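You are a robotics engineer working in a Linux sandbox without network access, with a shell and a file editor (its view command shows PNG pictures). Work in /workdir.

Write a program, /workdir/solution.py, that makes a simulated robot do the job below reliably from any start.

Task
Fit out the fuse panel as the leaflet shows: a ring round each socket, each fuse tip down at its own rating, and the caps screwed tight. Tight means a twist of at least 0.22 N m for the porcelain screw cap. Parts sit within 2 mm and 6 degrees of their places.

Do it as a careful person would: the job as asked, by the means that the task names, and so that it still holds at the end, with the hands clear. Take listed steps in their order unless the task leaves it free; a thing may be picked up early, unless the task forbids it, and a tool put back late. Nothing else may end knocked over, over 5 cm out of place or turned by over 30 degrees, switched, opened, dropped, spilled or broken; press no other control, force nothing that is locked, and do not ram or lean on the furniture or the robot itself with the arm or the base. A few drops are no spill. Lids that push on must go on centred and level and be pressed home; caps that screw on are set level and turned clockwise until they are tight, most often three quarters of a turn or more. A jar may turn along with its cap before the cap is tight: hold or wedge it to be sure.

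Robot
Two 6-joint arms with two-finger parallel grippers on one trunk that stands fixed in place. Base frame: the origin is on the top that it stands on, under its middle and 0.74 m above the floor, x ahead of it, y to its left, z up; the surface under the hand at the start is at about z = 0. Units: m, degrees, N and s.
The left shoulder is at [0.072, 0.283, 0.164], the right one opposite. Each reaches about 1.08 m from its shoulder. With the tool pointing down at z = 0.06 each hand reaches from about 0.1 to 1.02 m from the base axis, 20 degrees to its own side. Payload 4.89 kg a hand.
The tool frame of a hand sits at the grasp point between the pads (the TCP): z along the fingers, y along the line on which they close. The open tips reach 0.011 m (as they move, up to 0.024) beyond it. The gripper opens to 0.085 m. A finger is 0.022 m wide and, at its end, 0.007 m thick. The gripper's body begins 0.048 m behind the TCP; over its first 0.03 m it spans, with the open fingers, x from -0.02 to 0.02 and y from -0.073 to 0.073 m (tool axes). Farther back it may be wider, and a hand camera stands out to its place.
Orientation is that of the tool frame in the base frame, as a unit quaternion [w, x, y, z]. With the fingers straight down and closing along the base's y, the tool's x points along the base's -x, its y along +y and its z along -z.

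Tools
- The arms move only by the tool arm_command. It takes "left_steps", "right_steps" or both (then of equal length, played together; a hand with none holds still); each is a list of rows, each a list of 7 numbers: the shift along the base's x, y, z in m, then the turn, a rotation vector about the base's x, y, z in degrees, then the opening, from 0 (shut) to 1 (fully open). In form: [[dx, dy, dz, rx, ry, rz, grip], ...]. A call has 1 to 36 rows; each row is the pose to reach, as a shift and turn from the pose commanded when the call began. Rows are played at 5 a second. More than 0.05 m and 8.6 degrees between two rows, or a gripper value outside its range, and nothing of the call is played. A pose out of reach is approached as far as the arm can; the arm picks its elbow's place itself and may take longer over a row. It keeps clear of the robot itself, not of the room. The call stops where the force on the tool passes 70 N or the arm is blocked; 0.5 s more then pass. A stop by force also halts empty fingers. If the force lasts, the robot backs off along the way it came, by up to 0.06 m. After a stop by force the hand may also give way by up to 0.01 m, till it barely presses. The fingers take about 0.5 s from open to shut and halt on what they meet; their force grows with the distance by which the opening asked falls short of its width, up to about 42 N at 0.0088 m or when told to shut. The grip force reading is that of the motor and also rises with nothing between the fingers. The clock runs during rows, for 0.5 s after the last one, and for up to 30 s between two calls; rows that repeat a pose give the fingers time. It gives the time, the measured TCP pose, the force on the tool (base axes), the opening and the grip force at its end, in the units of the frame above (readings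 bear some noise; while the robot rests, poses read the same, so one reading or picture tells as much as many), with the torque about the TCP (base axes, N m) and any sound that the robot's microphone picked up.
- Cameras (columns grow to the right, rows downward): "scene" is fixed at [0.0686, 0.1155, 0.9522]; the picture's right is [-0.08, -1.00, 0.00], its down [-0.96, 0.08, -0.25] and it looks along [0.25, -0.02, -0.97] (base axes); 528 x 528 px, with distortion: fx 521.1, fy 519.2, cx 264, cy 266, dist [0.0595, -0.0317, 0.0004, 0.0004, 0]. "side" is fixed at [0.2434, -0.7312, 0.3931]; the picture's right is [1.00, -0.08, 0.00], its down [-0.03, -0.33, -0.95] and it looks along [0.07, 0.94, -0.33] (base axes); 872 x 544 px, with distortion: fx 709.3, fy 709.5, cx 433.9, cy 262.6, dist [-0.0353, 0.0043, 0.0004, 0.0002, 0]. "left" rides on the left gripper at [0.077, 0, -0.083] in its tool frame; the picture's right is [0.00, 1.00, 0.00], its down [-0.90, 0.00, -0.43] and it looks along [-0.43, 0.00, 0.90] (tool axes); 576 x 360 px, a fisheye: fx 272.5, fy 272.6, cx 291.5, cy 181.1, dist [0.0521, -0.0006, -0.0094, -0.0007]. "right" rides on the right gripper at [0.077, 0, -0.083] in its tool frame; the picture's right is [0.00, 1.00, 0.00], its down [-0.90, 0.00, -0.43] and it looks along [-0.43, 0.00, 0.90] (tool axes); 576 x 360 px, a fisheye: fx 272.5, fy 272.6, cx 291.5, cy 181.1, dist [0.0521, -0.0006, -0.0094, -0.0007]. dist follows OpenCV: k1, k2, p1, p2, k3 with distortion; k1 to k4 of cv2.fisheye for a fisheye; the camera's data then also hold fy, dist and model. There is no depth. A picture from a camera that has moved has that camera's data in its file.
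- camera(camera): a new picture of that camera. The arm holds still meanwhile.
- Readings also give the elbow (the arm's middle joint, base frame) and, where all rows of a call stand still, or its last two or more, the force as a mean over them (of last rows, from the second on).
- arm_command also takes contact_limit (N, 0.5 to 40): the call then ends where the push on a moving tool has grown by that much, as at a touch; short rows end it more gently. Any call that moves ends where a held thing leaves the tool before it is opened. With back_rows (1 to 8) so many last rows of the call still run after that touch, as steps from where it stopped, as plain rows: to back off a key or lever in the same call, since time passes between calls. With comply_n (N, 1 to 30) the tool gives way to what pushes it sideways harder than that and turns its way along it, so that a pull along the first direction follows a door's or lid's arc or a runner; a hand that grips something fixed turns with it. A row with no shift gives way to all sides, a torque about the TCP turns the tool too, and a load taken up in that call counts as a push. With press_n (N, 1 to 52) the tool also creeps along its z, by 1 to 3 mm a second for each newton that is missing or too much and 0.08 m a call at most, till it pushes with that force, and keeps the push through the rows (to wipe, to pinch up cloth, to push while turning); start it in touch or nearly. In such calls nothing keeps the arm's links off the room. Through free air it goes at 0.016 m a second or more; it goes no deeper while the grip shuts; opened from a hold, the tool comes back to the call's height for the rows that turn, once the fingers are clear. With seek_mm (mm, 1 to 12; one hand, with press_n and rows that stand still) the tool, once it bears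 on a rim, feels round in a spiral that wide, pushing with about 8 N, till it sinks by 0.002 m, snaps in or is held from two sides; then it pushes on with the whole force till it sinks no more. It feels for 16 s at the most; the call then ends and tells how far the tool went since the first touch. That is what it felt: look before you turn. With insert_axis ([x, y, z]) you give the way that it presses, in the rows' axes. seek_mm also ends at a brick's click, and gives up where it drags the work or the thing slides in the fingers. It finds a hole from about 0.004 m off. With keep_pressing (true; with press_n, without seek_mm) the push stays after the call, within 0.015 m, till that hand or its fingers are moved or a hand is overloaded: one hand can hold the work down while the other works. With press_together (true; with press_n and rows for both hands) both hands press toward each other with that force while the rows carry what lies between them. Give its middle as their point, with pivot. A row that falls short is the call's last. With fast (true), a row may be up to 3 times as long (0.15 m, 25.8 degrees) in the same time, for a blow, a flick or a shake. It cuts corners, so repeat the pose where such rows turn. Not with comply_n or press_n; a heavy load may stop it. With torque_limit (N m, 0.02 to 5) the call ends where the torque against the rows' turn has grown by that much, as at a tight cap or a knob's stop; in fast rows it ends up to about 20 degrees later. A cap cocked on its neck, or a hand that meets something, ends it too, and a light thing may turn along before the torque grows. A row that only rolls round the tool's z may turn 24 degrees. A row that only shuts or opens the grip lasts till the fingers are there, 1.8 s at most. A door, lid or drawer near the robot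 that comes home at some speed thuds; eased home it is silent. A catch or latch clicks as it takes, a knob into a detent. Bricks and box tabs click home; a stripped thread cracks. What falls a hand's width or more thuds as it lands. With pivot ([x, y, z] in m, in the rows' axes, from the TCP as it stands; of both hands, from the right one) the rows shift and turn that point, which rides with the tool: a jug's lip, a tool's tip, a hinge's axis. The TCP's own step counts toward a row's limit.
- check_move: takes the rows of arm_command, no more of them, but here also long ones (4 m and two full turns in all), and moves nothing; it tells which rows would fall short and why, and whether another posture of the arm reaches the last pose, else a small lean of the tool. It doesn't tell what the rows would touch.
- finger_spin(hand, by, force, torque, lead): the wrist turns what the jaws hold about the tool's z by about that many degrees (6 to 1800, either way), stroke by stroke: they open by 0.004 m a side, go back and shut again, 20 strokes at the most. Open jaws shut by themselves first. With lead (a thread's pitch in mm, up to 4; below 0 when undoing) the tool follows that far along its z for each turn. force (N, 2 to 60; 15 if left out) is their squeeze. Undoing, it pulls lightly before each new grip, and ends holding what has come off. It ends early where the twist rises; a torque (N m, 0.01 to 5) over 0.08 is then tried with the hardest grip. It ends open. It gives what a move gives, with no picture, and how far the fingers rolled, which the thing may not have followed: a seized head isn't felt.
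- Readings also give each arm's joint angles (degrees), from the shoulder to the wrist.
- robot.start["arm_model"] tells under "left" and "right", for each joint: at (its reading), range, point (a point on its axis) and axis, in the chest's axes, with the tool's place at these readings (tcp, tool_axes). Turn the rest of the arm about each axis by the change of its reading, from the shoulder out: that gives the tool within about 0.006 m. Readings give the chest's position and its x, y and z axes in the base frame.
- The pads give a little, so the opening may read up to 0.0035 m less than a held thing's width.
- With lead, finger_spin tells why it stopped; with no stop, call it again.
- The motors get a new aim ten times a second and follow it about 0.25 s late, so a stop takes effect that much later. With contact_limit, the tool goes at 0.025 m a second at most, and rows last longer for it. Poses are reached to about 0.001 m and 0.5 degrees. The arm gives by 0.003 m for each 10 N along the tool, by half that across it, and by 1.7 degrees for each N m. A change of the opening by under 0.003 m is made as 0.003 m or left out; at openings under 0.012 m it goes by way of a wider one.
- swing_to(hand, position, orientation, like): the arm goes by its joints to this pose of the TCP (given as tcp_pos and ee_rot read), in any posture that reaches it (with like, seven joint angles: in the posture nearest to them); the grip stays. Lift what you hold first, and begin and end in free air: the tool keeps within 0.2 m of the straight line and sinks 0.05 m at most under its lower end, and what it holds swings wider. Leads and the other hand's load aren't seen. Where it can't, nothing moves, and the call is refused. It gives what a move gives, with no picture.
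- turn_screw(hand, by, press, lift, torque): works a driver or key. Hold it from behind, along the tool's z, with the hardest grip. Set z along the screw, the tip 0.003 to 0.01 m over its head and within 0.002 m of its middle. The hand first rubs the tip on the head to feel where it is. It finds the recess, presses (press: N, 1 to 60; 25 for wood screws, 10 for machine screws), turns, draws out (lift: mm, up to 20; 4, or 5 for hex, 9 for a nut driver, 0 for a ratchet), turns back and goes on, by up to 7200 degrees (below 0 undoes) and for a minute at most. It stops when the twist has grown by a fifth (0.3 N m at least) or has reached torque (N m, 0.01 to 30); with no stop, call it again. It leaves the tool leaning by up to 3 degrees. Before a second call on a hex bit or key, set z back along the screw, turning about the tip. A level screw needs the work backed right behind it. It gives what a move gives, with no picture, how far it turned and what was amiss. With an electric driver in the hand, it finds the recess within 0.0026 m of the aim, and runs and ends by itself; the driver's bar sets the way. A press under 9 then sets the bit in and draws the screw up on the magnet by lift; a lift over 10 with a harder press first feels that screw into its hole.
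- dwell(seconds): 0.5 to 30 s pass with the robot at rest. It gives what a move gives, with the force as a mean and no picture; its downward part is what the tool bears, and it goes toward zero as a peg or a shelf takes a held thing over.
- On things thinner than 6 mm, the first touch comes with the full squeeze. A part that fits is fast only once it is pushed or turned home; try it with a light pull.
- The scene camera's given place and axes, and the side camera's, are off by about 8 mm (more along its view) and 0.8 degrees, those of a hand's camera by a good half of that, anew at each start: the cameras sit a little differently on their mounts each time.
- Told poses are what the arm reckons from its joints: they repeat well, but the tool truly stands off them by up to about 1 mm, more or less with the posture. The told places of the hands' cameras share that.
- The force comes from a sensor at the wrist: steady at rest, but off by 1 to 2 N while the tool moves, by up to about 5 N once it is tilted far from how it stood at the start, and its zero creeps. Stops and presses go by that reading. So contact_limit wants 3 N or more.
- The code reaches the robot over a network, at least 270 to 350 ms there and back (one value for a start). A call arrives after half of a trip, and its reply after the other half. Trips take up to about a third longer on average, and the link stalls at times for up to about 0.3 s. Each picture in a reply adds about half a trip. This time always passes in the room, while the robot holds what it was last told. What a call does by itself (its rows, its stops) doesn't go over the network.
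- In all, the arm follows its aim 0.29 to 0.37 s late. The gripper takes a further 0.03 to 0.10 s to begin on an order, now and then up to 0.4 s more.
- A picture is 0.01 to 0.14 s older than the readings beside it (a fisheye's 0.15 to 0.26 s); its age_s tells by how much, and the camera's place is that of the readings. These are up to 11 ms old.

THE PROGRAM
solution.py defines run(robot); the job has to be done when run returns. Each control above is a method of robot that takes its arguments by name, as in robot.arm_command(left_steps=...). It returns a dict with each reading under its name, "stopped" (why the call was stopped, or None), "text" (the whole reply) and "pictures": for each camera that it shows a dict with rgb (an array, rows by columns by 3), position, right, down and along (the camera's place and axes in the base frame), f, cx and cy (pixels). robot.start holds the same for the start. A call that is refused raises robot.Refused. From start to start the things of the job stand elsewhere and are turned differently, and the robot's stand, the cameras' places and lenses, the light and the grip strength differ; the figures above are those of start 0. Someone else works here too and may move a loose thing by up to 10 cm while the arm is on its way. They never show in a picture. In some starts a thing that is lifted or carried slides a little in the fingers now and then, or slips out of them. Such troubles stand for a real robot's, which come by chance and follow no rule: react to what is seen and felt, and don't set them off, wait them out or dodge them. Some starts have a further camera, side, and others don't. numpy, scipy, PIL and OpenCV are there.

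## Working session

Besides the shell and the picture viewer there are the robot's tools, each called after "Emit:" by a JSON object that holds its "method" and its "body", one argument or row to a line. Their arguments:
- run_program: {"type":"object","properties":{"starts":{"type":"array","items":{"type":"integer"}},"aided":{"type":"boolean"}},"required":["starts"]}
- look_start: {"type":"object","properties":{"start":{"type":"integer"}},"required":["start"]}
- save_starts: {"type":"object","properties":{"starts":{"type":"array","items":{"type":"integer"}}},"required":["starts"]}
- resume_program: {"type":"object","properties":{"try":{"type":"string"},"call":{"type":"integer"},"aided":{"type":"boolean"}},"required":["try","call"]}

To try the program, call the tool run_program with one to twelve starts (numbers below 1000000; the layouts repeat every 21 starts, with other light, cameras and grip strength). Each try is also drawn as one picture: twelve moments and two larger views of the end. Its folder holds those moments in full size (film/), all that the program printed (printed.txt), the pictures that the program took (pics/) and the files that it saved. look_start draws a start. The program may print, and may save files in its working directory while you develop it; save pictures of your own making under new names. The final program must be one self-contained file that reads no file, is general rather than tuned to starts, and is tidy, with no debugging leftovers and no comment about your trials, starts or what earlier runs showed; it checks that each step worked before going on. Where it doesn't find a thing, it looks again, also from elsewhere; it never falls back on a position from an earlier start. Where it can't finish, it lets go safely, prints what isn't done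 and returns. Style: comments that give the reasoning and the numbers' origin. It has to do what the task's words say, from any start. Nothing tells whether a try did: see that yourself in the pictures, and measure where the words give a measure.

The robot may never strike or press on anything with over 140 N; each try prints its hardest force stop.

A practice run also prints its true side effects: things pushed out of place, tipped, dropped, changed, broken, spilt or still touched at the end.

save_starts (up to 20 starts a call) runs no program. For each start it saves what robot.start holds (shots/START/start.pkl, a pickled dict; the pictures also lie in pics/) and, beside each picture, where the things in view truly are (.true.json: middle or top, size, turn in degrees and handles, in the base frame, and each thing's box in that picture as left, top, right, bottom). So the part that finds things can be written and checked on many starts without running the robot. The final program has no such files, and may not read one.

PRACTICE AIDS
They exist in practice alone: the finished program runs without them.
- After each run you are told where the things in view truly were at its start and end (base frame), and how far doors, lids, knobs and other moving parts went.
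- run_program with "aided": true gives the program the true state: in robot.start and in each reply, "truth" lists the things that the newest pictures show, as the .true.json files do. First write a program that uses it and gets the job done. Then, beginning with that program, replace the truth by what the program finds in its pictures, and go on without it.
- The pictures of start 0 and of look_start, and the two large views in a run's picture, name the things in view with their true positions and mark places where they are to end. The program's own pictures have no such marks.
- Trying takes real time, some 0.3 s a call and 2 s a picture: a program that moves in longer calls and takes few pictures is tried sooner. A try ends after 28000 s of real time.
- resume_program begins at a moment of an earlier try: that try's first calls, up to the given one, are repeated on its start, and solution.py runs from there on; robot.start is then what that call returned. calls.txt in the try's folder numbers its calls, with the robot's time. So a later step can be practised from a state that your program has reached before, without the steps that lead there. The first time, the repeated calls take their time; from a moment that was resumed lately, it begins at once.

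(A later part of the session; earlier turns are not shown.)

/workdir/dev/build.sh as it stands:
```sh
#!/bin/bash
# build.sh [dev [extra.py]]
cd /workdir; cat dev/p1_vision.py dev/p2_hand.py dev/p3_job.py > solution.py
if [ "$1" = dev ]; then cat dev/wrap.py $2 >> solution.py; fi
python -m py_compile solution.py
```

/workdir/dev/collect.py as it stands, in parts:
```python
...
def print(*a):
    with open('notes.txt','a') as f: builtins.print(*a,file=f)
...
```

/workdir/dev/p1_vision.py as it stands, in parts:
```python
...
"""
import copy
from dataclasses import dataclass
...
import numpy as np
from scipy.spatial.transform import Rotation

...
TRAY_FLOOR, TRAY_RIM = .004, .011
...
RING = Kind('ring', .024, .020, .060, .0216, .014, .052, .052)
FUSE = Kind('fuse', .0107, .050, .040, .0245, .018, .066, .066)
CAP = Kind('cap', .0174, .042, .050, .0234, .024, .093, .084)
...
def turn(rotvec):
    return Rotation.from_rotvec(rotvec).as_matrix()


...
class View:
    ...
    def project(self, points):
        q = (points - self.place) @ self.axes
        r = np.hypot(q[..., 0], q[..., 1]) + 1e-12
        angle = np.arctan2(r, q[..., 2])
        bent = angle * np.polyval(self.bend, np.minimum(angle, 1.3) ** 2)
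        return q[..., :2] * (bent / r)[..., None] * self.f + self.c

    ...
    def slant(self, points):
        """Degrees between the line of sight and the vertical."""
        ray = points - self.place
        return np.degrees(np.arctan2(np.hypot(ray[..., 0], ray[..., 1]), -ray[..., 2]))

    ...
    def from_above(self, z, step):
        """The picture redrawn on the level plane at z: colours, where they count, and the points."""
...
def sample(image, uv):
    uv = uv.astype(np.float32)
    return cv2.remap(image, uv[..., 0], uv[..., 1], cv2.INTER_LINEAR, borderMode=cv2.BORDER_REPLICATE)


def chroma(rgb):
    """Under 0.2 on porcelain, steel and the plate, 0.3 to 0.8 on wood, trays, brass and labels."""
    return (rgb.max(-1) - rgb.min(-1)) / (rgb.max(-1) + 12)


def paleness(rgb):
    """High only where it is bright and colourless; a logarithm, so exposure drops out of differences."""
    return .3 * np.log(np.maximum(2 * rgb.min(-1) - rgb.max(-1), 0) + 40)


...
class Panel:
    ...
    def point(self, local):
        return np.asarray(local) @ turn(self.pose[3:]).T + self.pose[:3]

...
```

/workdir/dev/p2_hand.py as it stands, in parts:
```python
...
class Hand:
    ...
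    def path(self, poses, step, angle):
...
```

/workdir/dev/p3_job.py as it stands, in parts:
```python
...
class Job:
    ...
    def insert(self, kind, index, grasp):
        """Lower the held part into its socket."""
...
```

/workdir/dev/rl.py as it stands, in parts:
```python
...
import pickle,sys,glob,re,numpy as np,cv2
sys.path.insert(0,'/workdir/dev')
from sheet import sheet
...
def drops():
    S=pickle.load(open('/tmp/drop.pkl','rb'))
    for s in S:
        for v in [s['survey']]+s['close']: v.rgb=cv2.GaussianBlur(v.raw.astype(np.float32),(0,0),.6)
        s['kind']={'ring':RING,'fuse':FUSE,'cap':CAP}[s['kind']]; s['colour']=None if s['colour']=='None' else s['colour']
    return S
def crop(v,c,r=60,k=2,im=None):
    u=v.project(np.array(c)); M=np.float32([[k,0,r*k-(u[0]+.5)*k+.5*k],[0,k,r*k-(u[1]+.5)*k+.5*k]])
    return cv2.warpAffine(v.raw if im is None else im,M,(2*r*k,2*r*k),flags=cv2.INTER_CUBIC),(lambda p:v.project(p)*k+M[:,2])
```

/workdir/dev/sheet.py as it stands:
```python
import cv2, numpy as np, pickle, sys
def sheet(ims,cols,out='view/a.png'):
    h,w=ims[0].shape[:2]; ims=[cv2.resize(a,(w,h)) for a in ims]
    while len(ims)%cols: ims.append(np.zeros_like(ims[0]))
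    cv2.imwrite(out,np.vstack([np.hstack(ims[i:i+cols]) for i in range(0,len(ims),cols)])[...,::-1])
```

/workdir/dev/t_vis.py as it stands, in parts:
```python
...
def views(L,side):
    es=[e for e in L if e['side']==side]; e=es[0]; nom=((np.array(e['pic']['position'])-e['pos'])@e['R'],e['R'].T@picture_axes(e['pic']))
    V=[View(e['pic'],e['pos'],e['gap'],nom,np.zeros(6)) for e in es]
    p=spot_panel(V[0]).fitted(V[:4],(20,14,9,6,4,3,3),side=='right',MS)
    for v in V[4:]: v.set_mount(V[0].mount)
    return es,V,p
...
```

View /workdir/view/a.png

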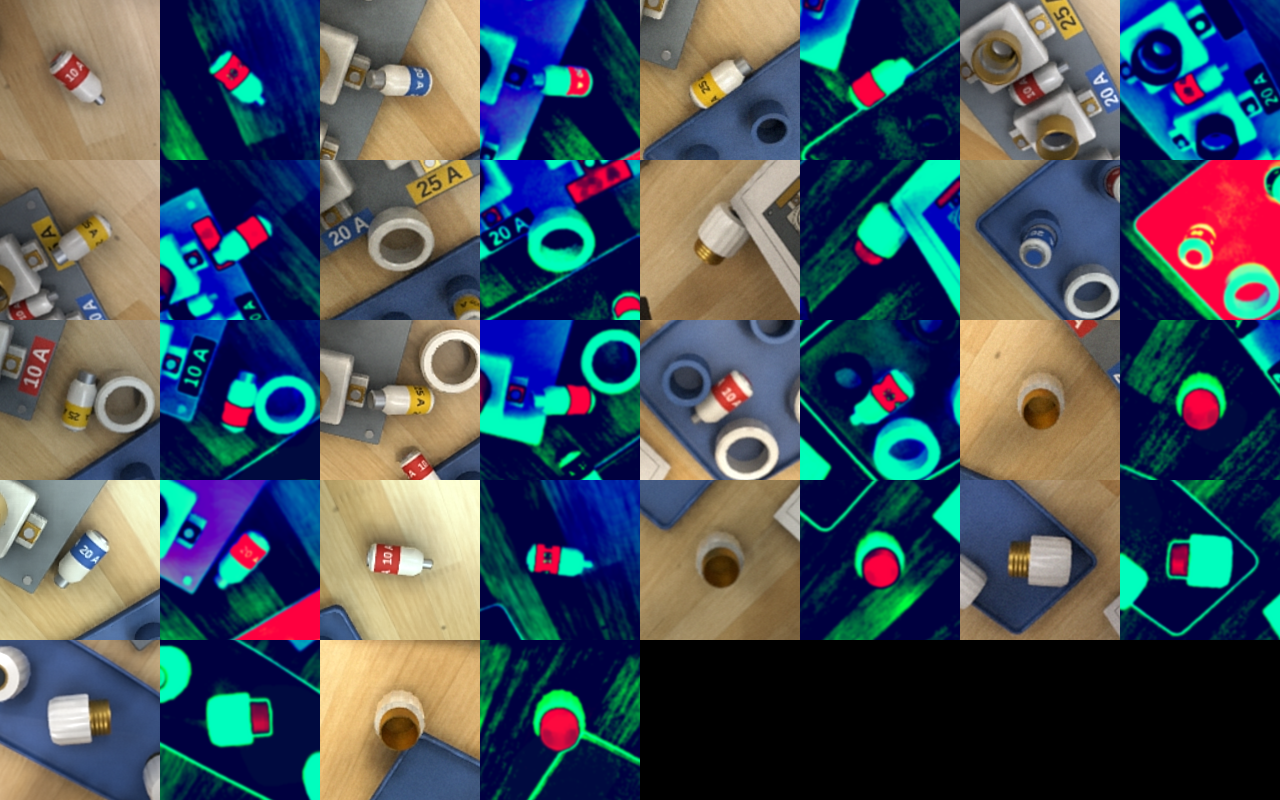

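```bash
cd /workdir && cat > dev/p1b_fallen.py <<'E'


# ------------------------------------------------------------------ parts that have fallen

# Each part as a turned body: depths below its top, and its radius there.
PROFILES = {
    RING: ([0, .02], [.024, .024]),
    FUSE: ([0, .002, .003, .037, .042, .05], [.007, .007, .0107, .0107, .006, .006]),
    CAP: ([0, .002, .029, .0291, .042], [.0156, .0174, .0174, .0138, .0138]),
}


@functools.cache
def surface(kind):
    """What a grid of rays meets of a part, for an eye 0, 5, ... 180 degrees off its axis.

    Gives points from the part's middle (x toward the eye, z along the axis) and the stuff there:
    0 nothing that tells, 1 porcelain, 2 the fuse's colour or the cap's brass, 3 steel, 4 the
    background just beside the part.
    """
    step = kind.radius / 5
    grid = np.stack(np.meshgrid(np.arange(-.03, .0301, step), (np.arange(12) - 5.5) * step,
                                np.arange(.03, -.03, -.001), indexing='ij'), -1)
    points, stuffs = [], []
    for angle in np.radians(np.arange(0, 181, 5)):
        rays = grid @ turn([0, angle, 0]).T
        r, depth = np.hypot(rays[..., 0], rays[..., 1]), kind.height / 2 - rays[..., 2]
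        stuff = np.ones(r.shape, int)
        if kind is FUSE:
            stuff[(depth < .002) | (depth > .042)] = 3
            stuff[((.007 < depth) & (depth < .024)) | ((depth < .002) & (r < .0053))] = 2
        if kind is CAP:
            stuff[(depth > .029) & (r < .0138)] = 2
            stuff[(depth < .002) & (r < .0086)] = 0
        solid = (r < np.interp(depth, *PROFILES[kind], left=0, right=0)) & (r > .0163 * (kind is RING))
        hit = solid.any(2)
        first = (*np.indices(hit.shape), np.where(hit, solid.argmax(2), 30))
        points.append(rays[first].reshape(-1, 3))
        stuffs.append(np.where(hit, stuff[first], 4 * binary_dilation(hit)).ravel())
    return np.array(points), np.array(stuffs)


def evidence(view, colour):
    """For each pixel and each stuff of surface(): from -1 to 1, how much it looks like that."""
    def ramp(value, middle, width):
        return np.clip((value - middle) / width, -1, 1)

    r, g, b = np.moveaxis(view.rgb, -1, 0)
    pale = paleness(view.rgb)
    pale = ramp(pale - cv2.medianBlur((pale * 100).astype(np.uint8), 101) / np.float32(100), .08, .08)
    pale = cv2.morphologyEx(pale, cv2.MORPH_OPEN, np.ones((3, 3)))  # blue blurs into wood as a pale line
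    redness = ramp((r - g) / (r + 12), .45, .1)  # wood has up to 0.3
    hue = {'red': redness, 'blue': ramp((b - r) / (b + 12), .15, .15)}.get(
        colour, np.minimum(ramp((g - b) / (g + 12), .5, .12), -redness))
    hue = cv2.morphologyEx(hue, cv2.MORPH_CLOSE, np.ones((5, 5)))  # over the lettering
    maps = 0 * r, pale, hue, ramp(chroma(view.rgb), .22, -.1) / 2, -(pale + 1) / 2
    return [cv2.GaussianBlur(image, (0, 0), 1) for image in maps]


class Finder:
    """Looks for a part in any pose by holding its model against the pictures.

    A pose is the part's middle and its axis, from foot to top.
    """

    def __init__(self, kind, colour, views):
        self.kind, self.views = kind, views
        self.maps = [np.vstack(evidence(view, colour)) for view in views]
        self.random = np.random.default_rng(0)

    def agreement(self, middles, axes):
        """For each pose, the evidence summed over the rays, and its mean on the part's worse half."""
        points, stuffs = surface(self.kind)
        sums, counts = np.zeros((2, 5, len(middles)))
        for view, maps in zip(self.views, self.maps):
            sight = view.place - middles
            sight /= np.linalg.norm(sight, axis=1, keepdims=True)
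            side = np.cross(axes, sight)
            side /= np.linalg.norm(side, axis=1, keepdims=True) + 1e-12
            row = np.rint(np.degrees(np.arccos(np.clip((axes * sight).sum(1), -1, 1))) / 5).astype(int)
            uv = view.project(middles[:, None] + points[row] @ np.stack([np.cross(side, axes), side, axes], 1))
            height = len(view.rgb)
            uv[..., 1] = uv[..., 1].clip(0, height - 1) + height * stuffs[row]
            values = sample(maps, uv)
            for stuff in range(1, 5):
                sums[stuff] += (values * (stuffs[row] == stuff)).sum(1)
                counts[stuff] += (stuffs[row] == stuff).sum(1)
        means = np.where(counts > 10 * len(self.views), sums / np.maximum(counts, 1), 1)
        return sums.sum(0), means[1:3].min(0) + means[4]

    def rest_height(self, axes):
        """How high the middle is over the lowest point."""
        depth, radius = np.array(PROFILES[self.kind])
        return (np.outer(axes[:, 2], depth - self.kind.height / 2)
                + np.outer(np.hypot(axes[:, 0], axes[:, 1]), radius)).max(1)

    def settle(self, point, spread, rounds):
        """The best pose near a point, by drawing poses ever closer round the best ones so far.

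        Returns its middle, its axis and its quality.
        """
        count = 600
        poses = np.hstack([point + self.random.normal(0, spread, (count, 3)), self.random.normal(0, 1, (count, 3))])
        for k in range(rounds):
            poses[:, 3:] /= np.linalg.norm(poses[:, 3:], axis=1, keepdims=True)
            # It rests on the bench, a tray, the plate or a collar; one picture can't tell which.
            rest = self.rest_height(poses[:, 3:])
            poses[:, 2] = poses[:, 2].clip(rest, rest + (.02 if len(self.views) > 1 else TRAY_FLOOR))
            score, quality = self.agreement(poses[:, :3], poses[:, 3:])
            order = np.argsort(-score)[:max(3, 24 - 3 * k)]
            best = poses[order]
            scatter = np.repeat([spread * .6, .35], 3) * .72 ** k
            poses = np.vstack([best, best[np.arange(200) % len(best)] + self.random.normal(0, scatter, (200, 6))])
        return best[0, :3], best[0, 3:], quality[order[0]]

    def spots(self):
        """Likely places in the first picture: porcelain, next to the part's own colour, on a darker ground."""
        view, step = self.views[0], .002
        _, seen, points = view.from_above(.016, step)
        pale, hue = (sample(image, view.project(points)).clip(0) * seen
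                     for image in np.split(self.maps[0], 5)[1:3])
        size = self.kind.radius / step
        blur = lambda image, scale: cv2.GaussianBlur(image, (0, 0), scale * size)
        score = (blur(pale, .7) - blur(pale, 1.8)).clip(0)
        if self.kind is not RING:
            score = np.sqrt(score * blur(hue, .7 + (self.kind is FUSE) * .5))
        peaks = (score > .06) & (score == cv2.dilate(score, np.ones((15, 15)))) & (view.slant(points) < 50)
        return points[peaks][np.argsort(-score[peaks])]
E
sed -i 's/^import copy$/import copy\nimport functools/; s/^from scipy.spatial.transform/from scipy.ndimage import binary_dilation\nfrom scipy.spatial.transform/' dev/p1_vision.py
sed -i 's#cat dev/p1_vision.py dev/p2#cat dev/p1_vision.py dev/p1b_fallen.py dev/p2#' dev/build.sh
echo "exec(open('/workdir/dev/p1b_fallen.py').read())" >> dev/rl.py
cat > dev/t_fall.py <<'E'
import sys; sys.path.insert(0,"/workdir/dev")
from rl import *
import time
S=drops(); ims=[]; rng=np.random.default_rng(1); E=[]
def outline_pts(kind,m,a):
    e1=np.cross(a,[.3,.5,.1]); e1/=np.linalg.norm(e1); e2=np.cross(a,e1); t=np.linspace(0,6.3,40)[:,None]
    return [m+a*(kind.height/2-d)+r*(np.cos(t)*e1+np.sin(t)*e2) for d,r in zip(*PROFILES[kind])]
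for i,s in enumerate(S):
    c=np.array(s['t']['centre']); k=s['kind']; t0=time.time(); vs=[s['close'][0],s['close'][-1]] if len(sys.argv)<2 else s['close']
    m,a,q=Finder(k,s['colour'],vs).settle(c+rng.normal(0,.004,3),.006,12)
    tilt=np.degrees(np.arccos(a[2])); tt=s['t']['tilt']
    if k is RING: tilt=min(tilt,180-tilt); tt=min(tt,180-tt)
    e=np.linalg.norm(m-c)*1000; E.append((e,abs(tilt-tt),q))
    if e>2 or abs(tilt-tt)>6 or q<.4:
        print(i,k.name,s['colour'],(m-c)*1000,'tilt %.0f/%.0f q %.2f'%(tilt,tt,q),'%.1fs'%(time.time()-t0))
        im,f=crop(vs[0],c,45)
        for P_ in outline_pts(k,m,a): cv2.polylines(im,[(f(P_)*16).astype(np.int32)],False,(0,255,0),1,cv2.LINE_AA,4)
        cv2.putText(im,str(i),(3,15),0,.55,(255,255,0),2); ims.append(im)
print(np.percentile(E,[10,50,90],axis=0)); sheet(ims,7)
E
python dev/t_fall.py
```

```text
0 fuse blue [ 1.72  3.78 13.71] tilt 132/0 q 0.09 0.6s
1 ring None [-0.49  0.21  4.05] tilt 10/0 q 0.49 0.2s
3 ring None [-1.64  1.37  5.16] tilt 13/0 q 0.41 0.2s
4 fuse yellow [0.48 0.39 0.18] tilt 2/0 q -0.26 0.5s
6 cap None [ 1.5  -0.11 -0.65] tilt 81/90 q -0.51 0.3s
7 cap None [-0.42 -0.61  0.25] tilt 90/91 q -0.40 0.2s
9 ring None [-2.42 -0.25  4.89] tilt 12/0 q 0.56 0.3s
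11 ring None [0.03 0.15 3.15] tilt 6/0 q 0.70 0.3s
13 cap None [-1.63  0.77  0.17] tilt 84/90 q 0.18 0.4s
14 cap None [-1.16  0.41  1.71] tilt 2/0 q 0.61 0.3s
15 cap None [-1.37  0.09  2.13] tilt 173/180 q 0.13 0.4s
16 fuse blue [ 2.12  2.16 15.14] tilt 143/0 q 0.16 0.5s
17 ring None [-1.73 -0.02  6.71] tilt 14/0 q 0.46 0.3s
18 fuse red [-0.18  0.63  0.83] tilt 94/90 q 0.20 0.5s
19 ring None [-1.17 -0.46  3.59] tilt 8/0 q 0.65 0.3s
22 cap None [-0.54  0.9   0.23] tilt 92/90 q -0.63 0.2s
23 cap None [0.13 1.48 1.7 ] tilt 2/0 q 0.64 0.4s
24 fuse blue [-0.45  4.97 12.97] tilt 128/2 q 0.06 0.5s
25 ring None [-0.48  1.38  4.84] tilt 23/17 q 0.35 0.2s
26 fuse red [-0.56 -0.17 -0.48] tilt 98/99 q 0.23 0.4s
27 ring None [0.32 2.23 5.28] tilt 23/16 q 0.31 0.3s
28 fuse yellow [-1.22  0.85  0.93] tilt 178/180 q -0.85 0.5s
30 cap None [ 2.35 -0.89 -0.59] tilt 79/90 q -0.27 0.3s
31 cap None [ 4.18 14.51  7.24] tilt 82/90 q -0.46 0.4s
32 fuse blue [4.98 6.42 7.37] tilt 106/11 q -0.12 0.5s
33 ring None [-1.21  0.79  5.54] tilt 8/0 q 0.46 0.2s
34 fuse red [-1.66  0.32 -0.78] tilt 22/25 q -0.05 0.3s
35 ring None [ 0.04 -0.14  2.  ] tilt 4/0 q 0.67 0.3s
36 fuse yellow [ 0.17  0.32 -0.13] tilt 89/90 q 0.35 0.4s
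37 cap None [-0.2   0.06  0.42] tilt 86/90 q -0.08 0.3s
38 cap None [0.82 0.1  0.47] tilt 87/90 q -0.60 0.3s
39 cap None [0.32 0.44 2.77] tilt 6/0 q 0.61 0.4s
40 fuse blue [-3.72 -7.6   0.28] tilt 96/16 q -0.18 0.4s
41 ring None [-2.2   0.57  2.57] tilt 6/0 q 0.55 0.3s
42 fuse red [-0.8  -0.29  0.42] tilt 117/118 q 0.38 0.3s
43 ring None [-1.45  0.22  1.77] tilt 4/0 q 0.39 0.2s
44 fuse yellow [-1.61  0.79  0.48] tilt 112/115 q 0.36 0.4s
46 cap None [-0.58  0.76 -0.45] tilt 89/90 q 0.03 0.3s
47 cap None [-1.71  0.61  0.44] tilt 89/90 q 0.20 0.3s
49 fuse red [ 0.31 -0.01  1.04] tilt 92/90 q 0.21 0.3s
50 ring None [-0.33  0.18  4.8 ] tilt 12/0 q 0.58 0.3s
51 fuse yellow [1.06 0.07 2.09] tilt 96/90 q 0.53 0.4s
52 cap None [2.23 1.28 1.89] tilt 176/180 q 0.19 0.2s
54 cap None [-0.07  0.71  1.99] tilt 3/0 q 0.54 0.3s
56 ring None [ 0.06 -0.28 -0.48] tilt 9/0 q 0.61 0.2s
59 fuse yellow [-0.23 -0.56  1.53] tilt 90/90 q 0.35 0.4s
60 cap None [-0.64 -0.28  0.57] tilt 178/180 q 0.14 0.2s
62 cap None [0.08 0.19 1.61] tilt 177/180 q 0.21 0.3s
[[ 0.76  0.73 -0.26]
 [ 1.75  3.11  0.39]
 [ 6.69 12.59  0.62]]
```

View /workdir/view/a.png

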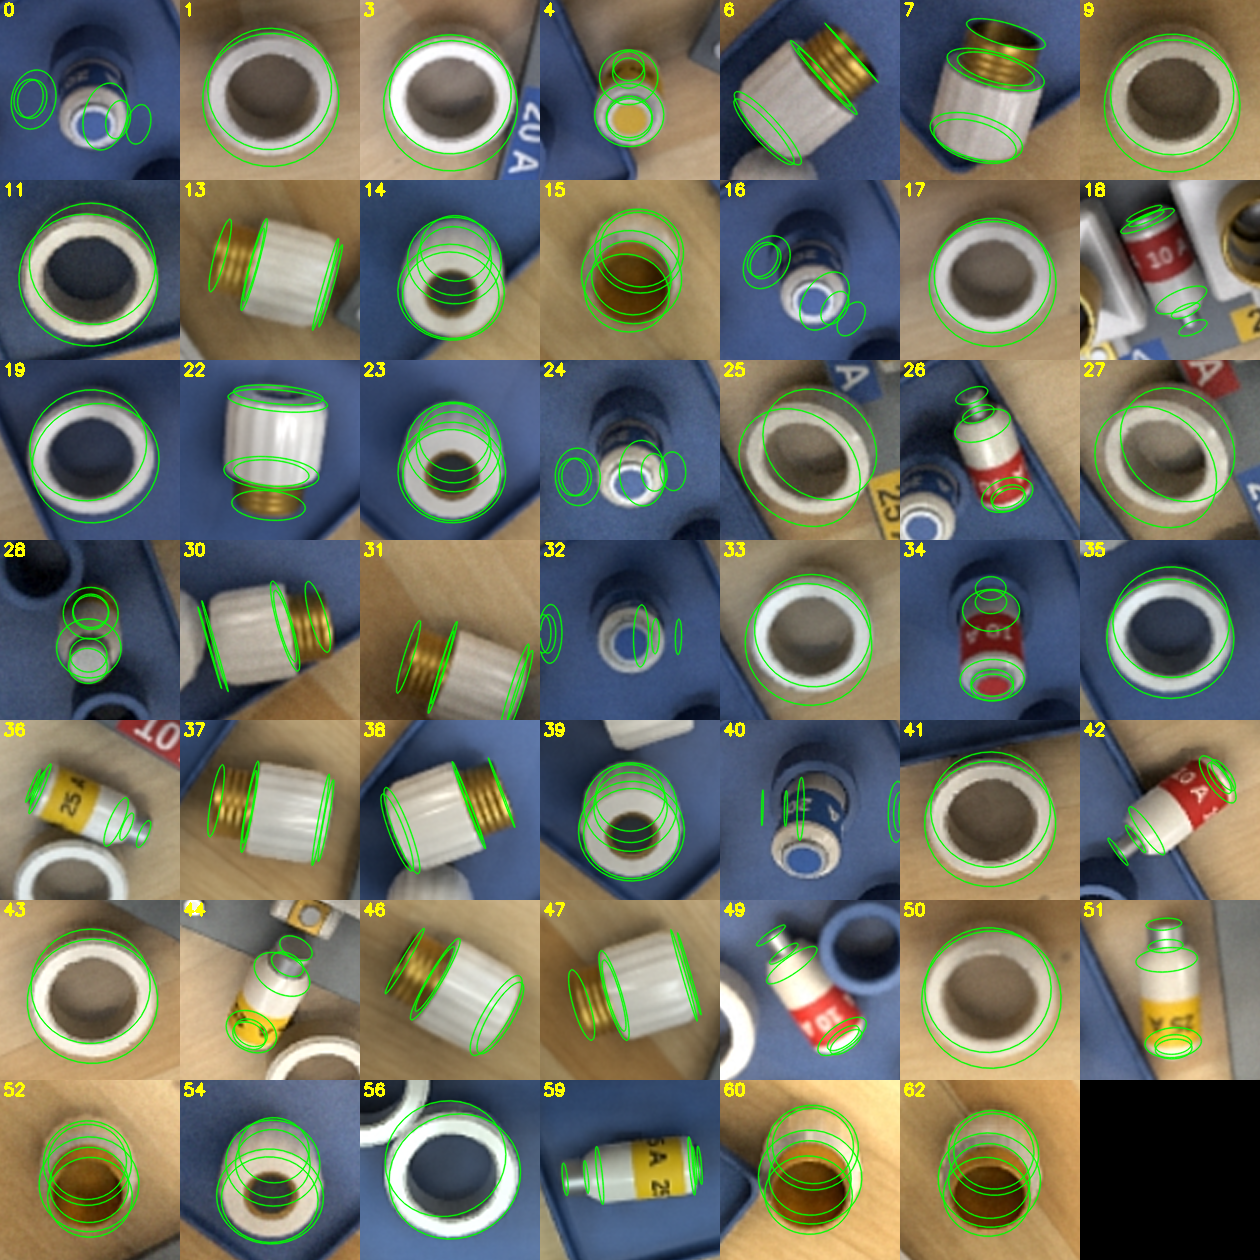

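```bash
cd /workdir && cat > /tmp/a.py <<'E'
import sys; sys.path.insert(0,"/workdir/dev")
from rl import *
S=drops()
for i,s in enumerate(S):
    k=s['kind']
    if s['t']['tilt']<60 or k is RING or s['colour'] in('red','blue'): continue
    c=np.array(s['t']['centre']); vs=s['close']; m,a,q=Finder(k,s['colour'],vs).settle(c,.003,12)
    pts,st=surface(k); out=[]
    v=vs[0]; sight=v.place-m; sight/=np.linalg.norm(sight); side=np.cross(a,sight); side/=np.linalg.norm(side); row=int(round(np.degrees(np.arccos(a@sight))/5))
    col=sample(v.rgb,v.project(m+pts[row]@np.stack([np.cross(side,a),side,a]))[None])[0]
    f=lambda c:np.percentile((c[:,1]-c[:,2])/(c[:,1]+12),[10,25,50,75])
    px=v.rgb.reshape(-1,3); w=px[(px[:,0]>px[:,1])&(chroma(px)>.2)]
    print(i,k.name,'hue',f(col[st[row]==2]),'wood',f(w),'porc',f(col[st[row]==1]))
E
python /tmp/a.py
```

```text
6 cap hue [0.07 0.39 0.47 0.5 ] wood [0.19 0.23 0.27 0.3 ] porc [-0.01  0.02  0.03  0.04]
7 cap hue [0.04 0.38 0.48 0.51] wood [0.19 0.24 0.27 0.29] porc [0.01 0.02 0.03 0.05]
12 fuse hue [0.47 0.58 0.65 0.69] wood [0.18 0.24 0.3  0.35] porc [0.04 0.06 0.08 0.13]
13 cap hue [0.36 0.47 0.51 0.54] wood [0.21 0.24 0.29 0.32] porc [0.05 0.06 0.07 0.09]
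15 cap hue [0.29 0.35 0.62 0.7 ] wood [0.2  0.26 0.29 0.32] porc [0.09 0.12 0.17 0.22]
20 fuse hue [0.46 0.54 0.67 0.71] wood [0.15 0.18 0.22 0.26] porc [0.   0.01 0.03 0.11]
22 cap hue [-0.16 -0.05  0.4   0.48] wood [0.17 0.21 0.25 0.29] porc [-0.15 -0.06  0.01  0.02]
28 fuse hue [0.02 0.13 0.29 0.43] wood [0.17 0.22 0.28 0.33] porc [-0.02  0.02  0.06  0.1 ]
30 cap hue [-0.03  0.44  0.49  0.52] wood [0.17 0.26 0.29 0.33] porc [-0.04  0.06  0.07  0.08]
31 cap hue [0.25 0.25 0.26 0.29] wood [0.15 0.24 0.28 0.32] porc [0.06 0.07 0.16 0.26]
36 fuse hue [0.53 0.59 0.66 0.71] wood [0.17 0.2  0.24 0.28] porc [0.   0.02 0.04 0.09]
37 cap hue [0.37 0.44 0.51 0.54] wood [0.18 0.21 0.26 0.31] porc [0.03 0.04 0.05 0.07]
38 cap hue [0.08 0.32 0.44 0.48] wood [0.21 0.25 0.29 0.32] porc [0.04 0.05 0.06 0.07]
44 fuse hue [0.56 0.62 0.68 0.71] wood [0.16 0.23 0.28 0.32] porc [0.06 0.07 0.1  0.16]
46 cap hue [0.36 0.41 0.5  0.53] wood [0.19 0.23 0.28 0.31] porc [0.04 0.04 0.06 0.1 ]
47 cap hue [0.45 0.48 0.5  0.52] wood [0.2  0.24 0.27 0.31] porc [0.04 0.05 0.07 0.12]
51 fuse hue [0.59 0.61 0.65 0.7 ] wood [0.15 0.22 0.28 0.32] porc [0.09 0.1  0.1  0.13]
52 cap hue [0.31 0.42 0.62 0.72] wood [0.15 0.22 0.28 0.32] porc [0.12 0.15 0.21 0.26]
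59 fuse hue [0.54 0.63 0.69 0.73] wood [0.19 0.24 0.28 0.33] porc [-0.01  0.04  0.05  0.07]
60 cap hue [0.32 0.5  0.65 0.76] wood [0.17 0.24 0.32 0.35] porc [0.13 0.18 0.25 0.29]
62 cap hue [0.37 0.5  0.64 0.72] wood [0.14 0.2  0.28 0.34] porc [0.14 0.18 0.22 0.27]
```

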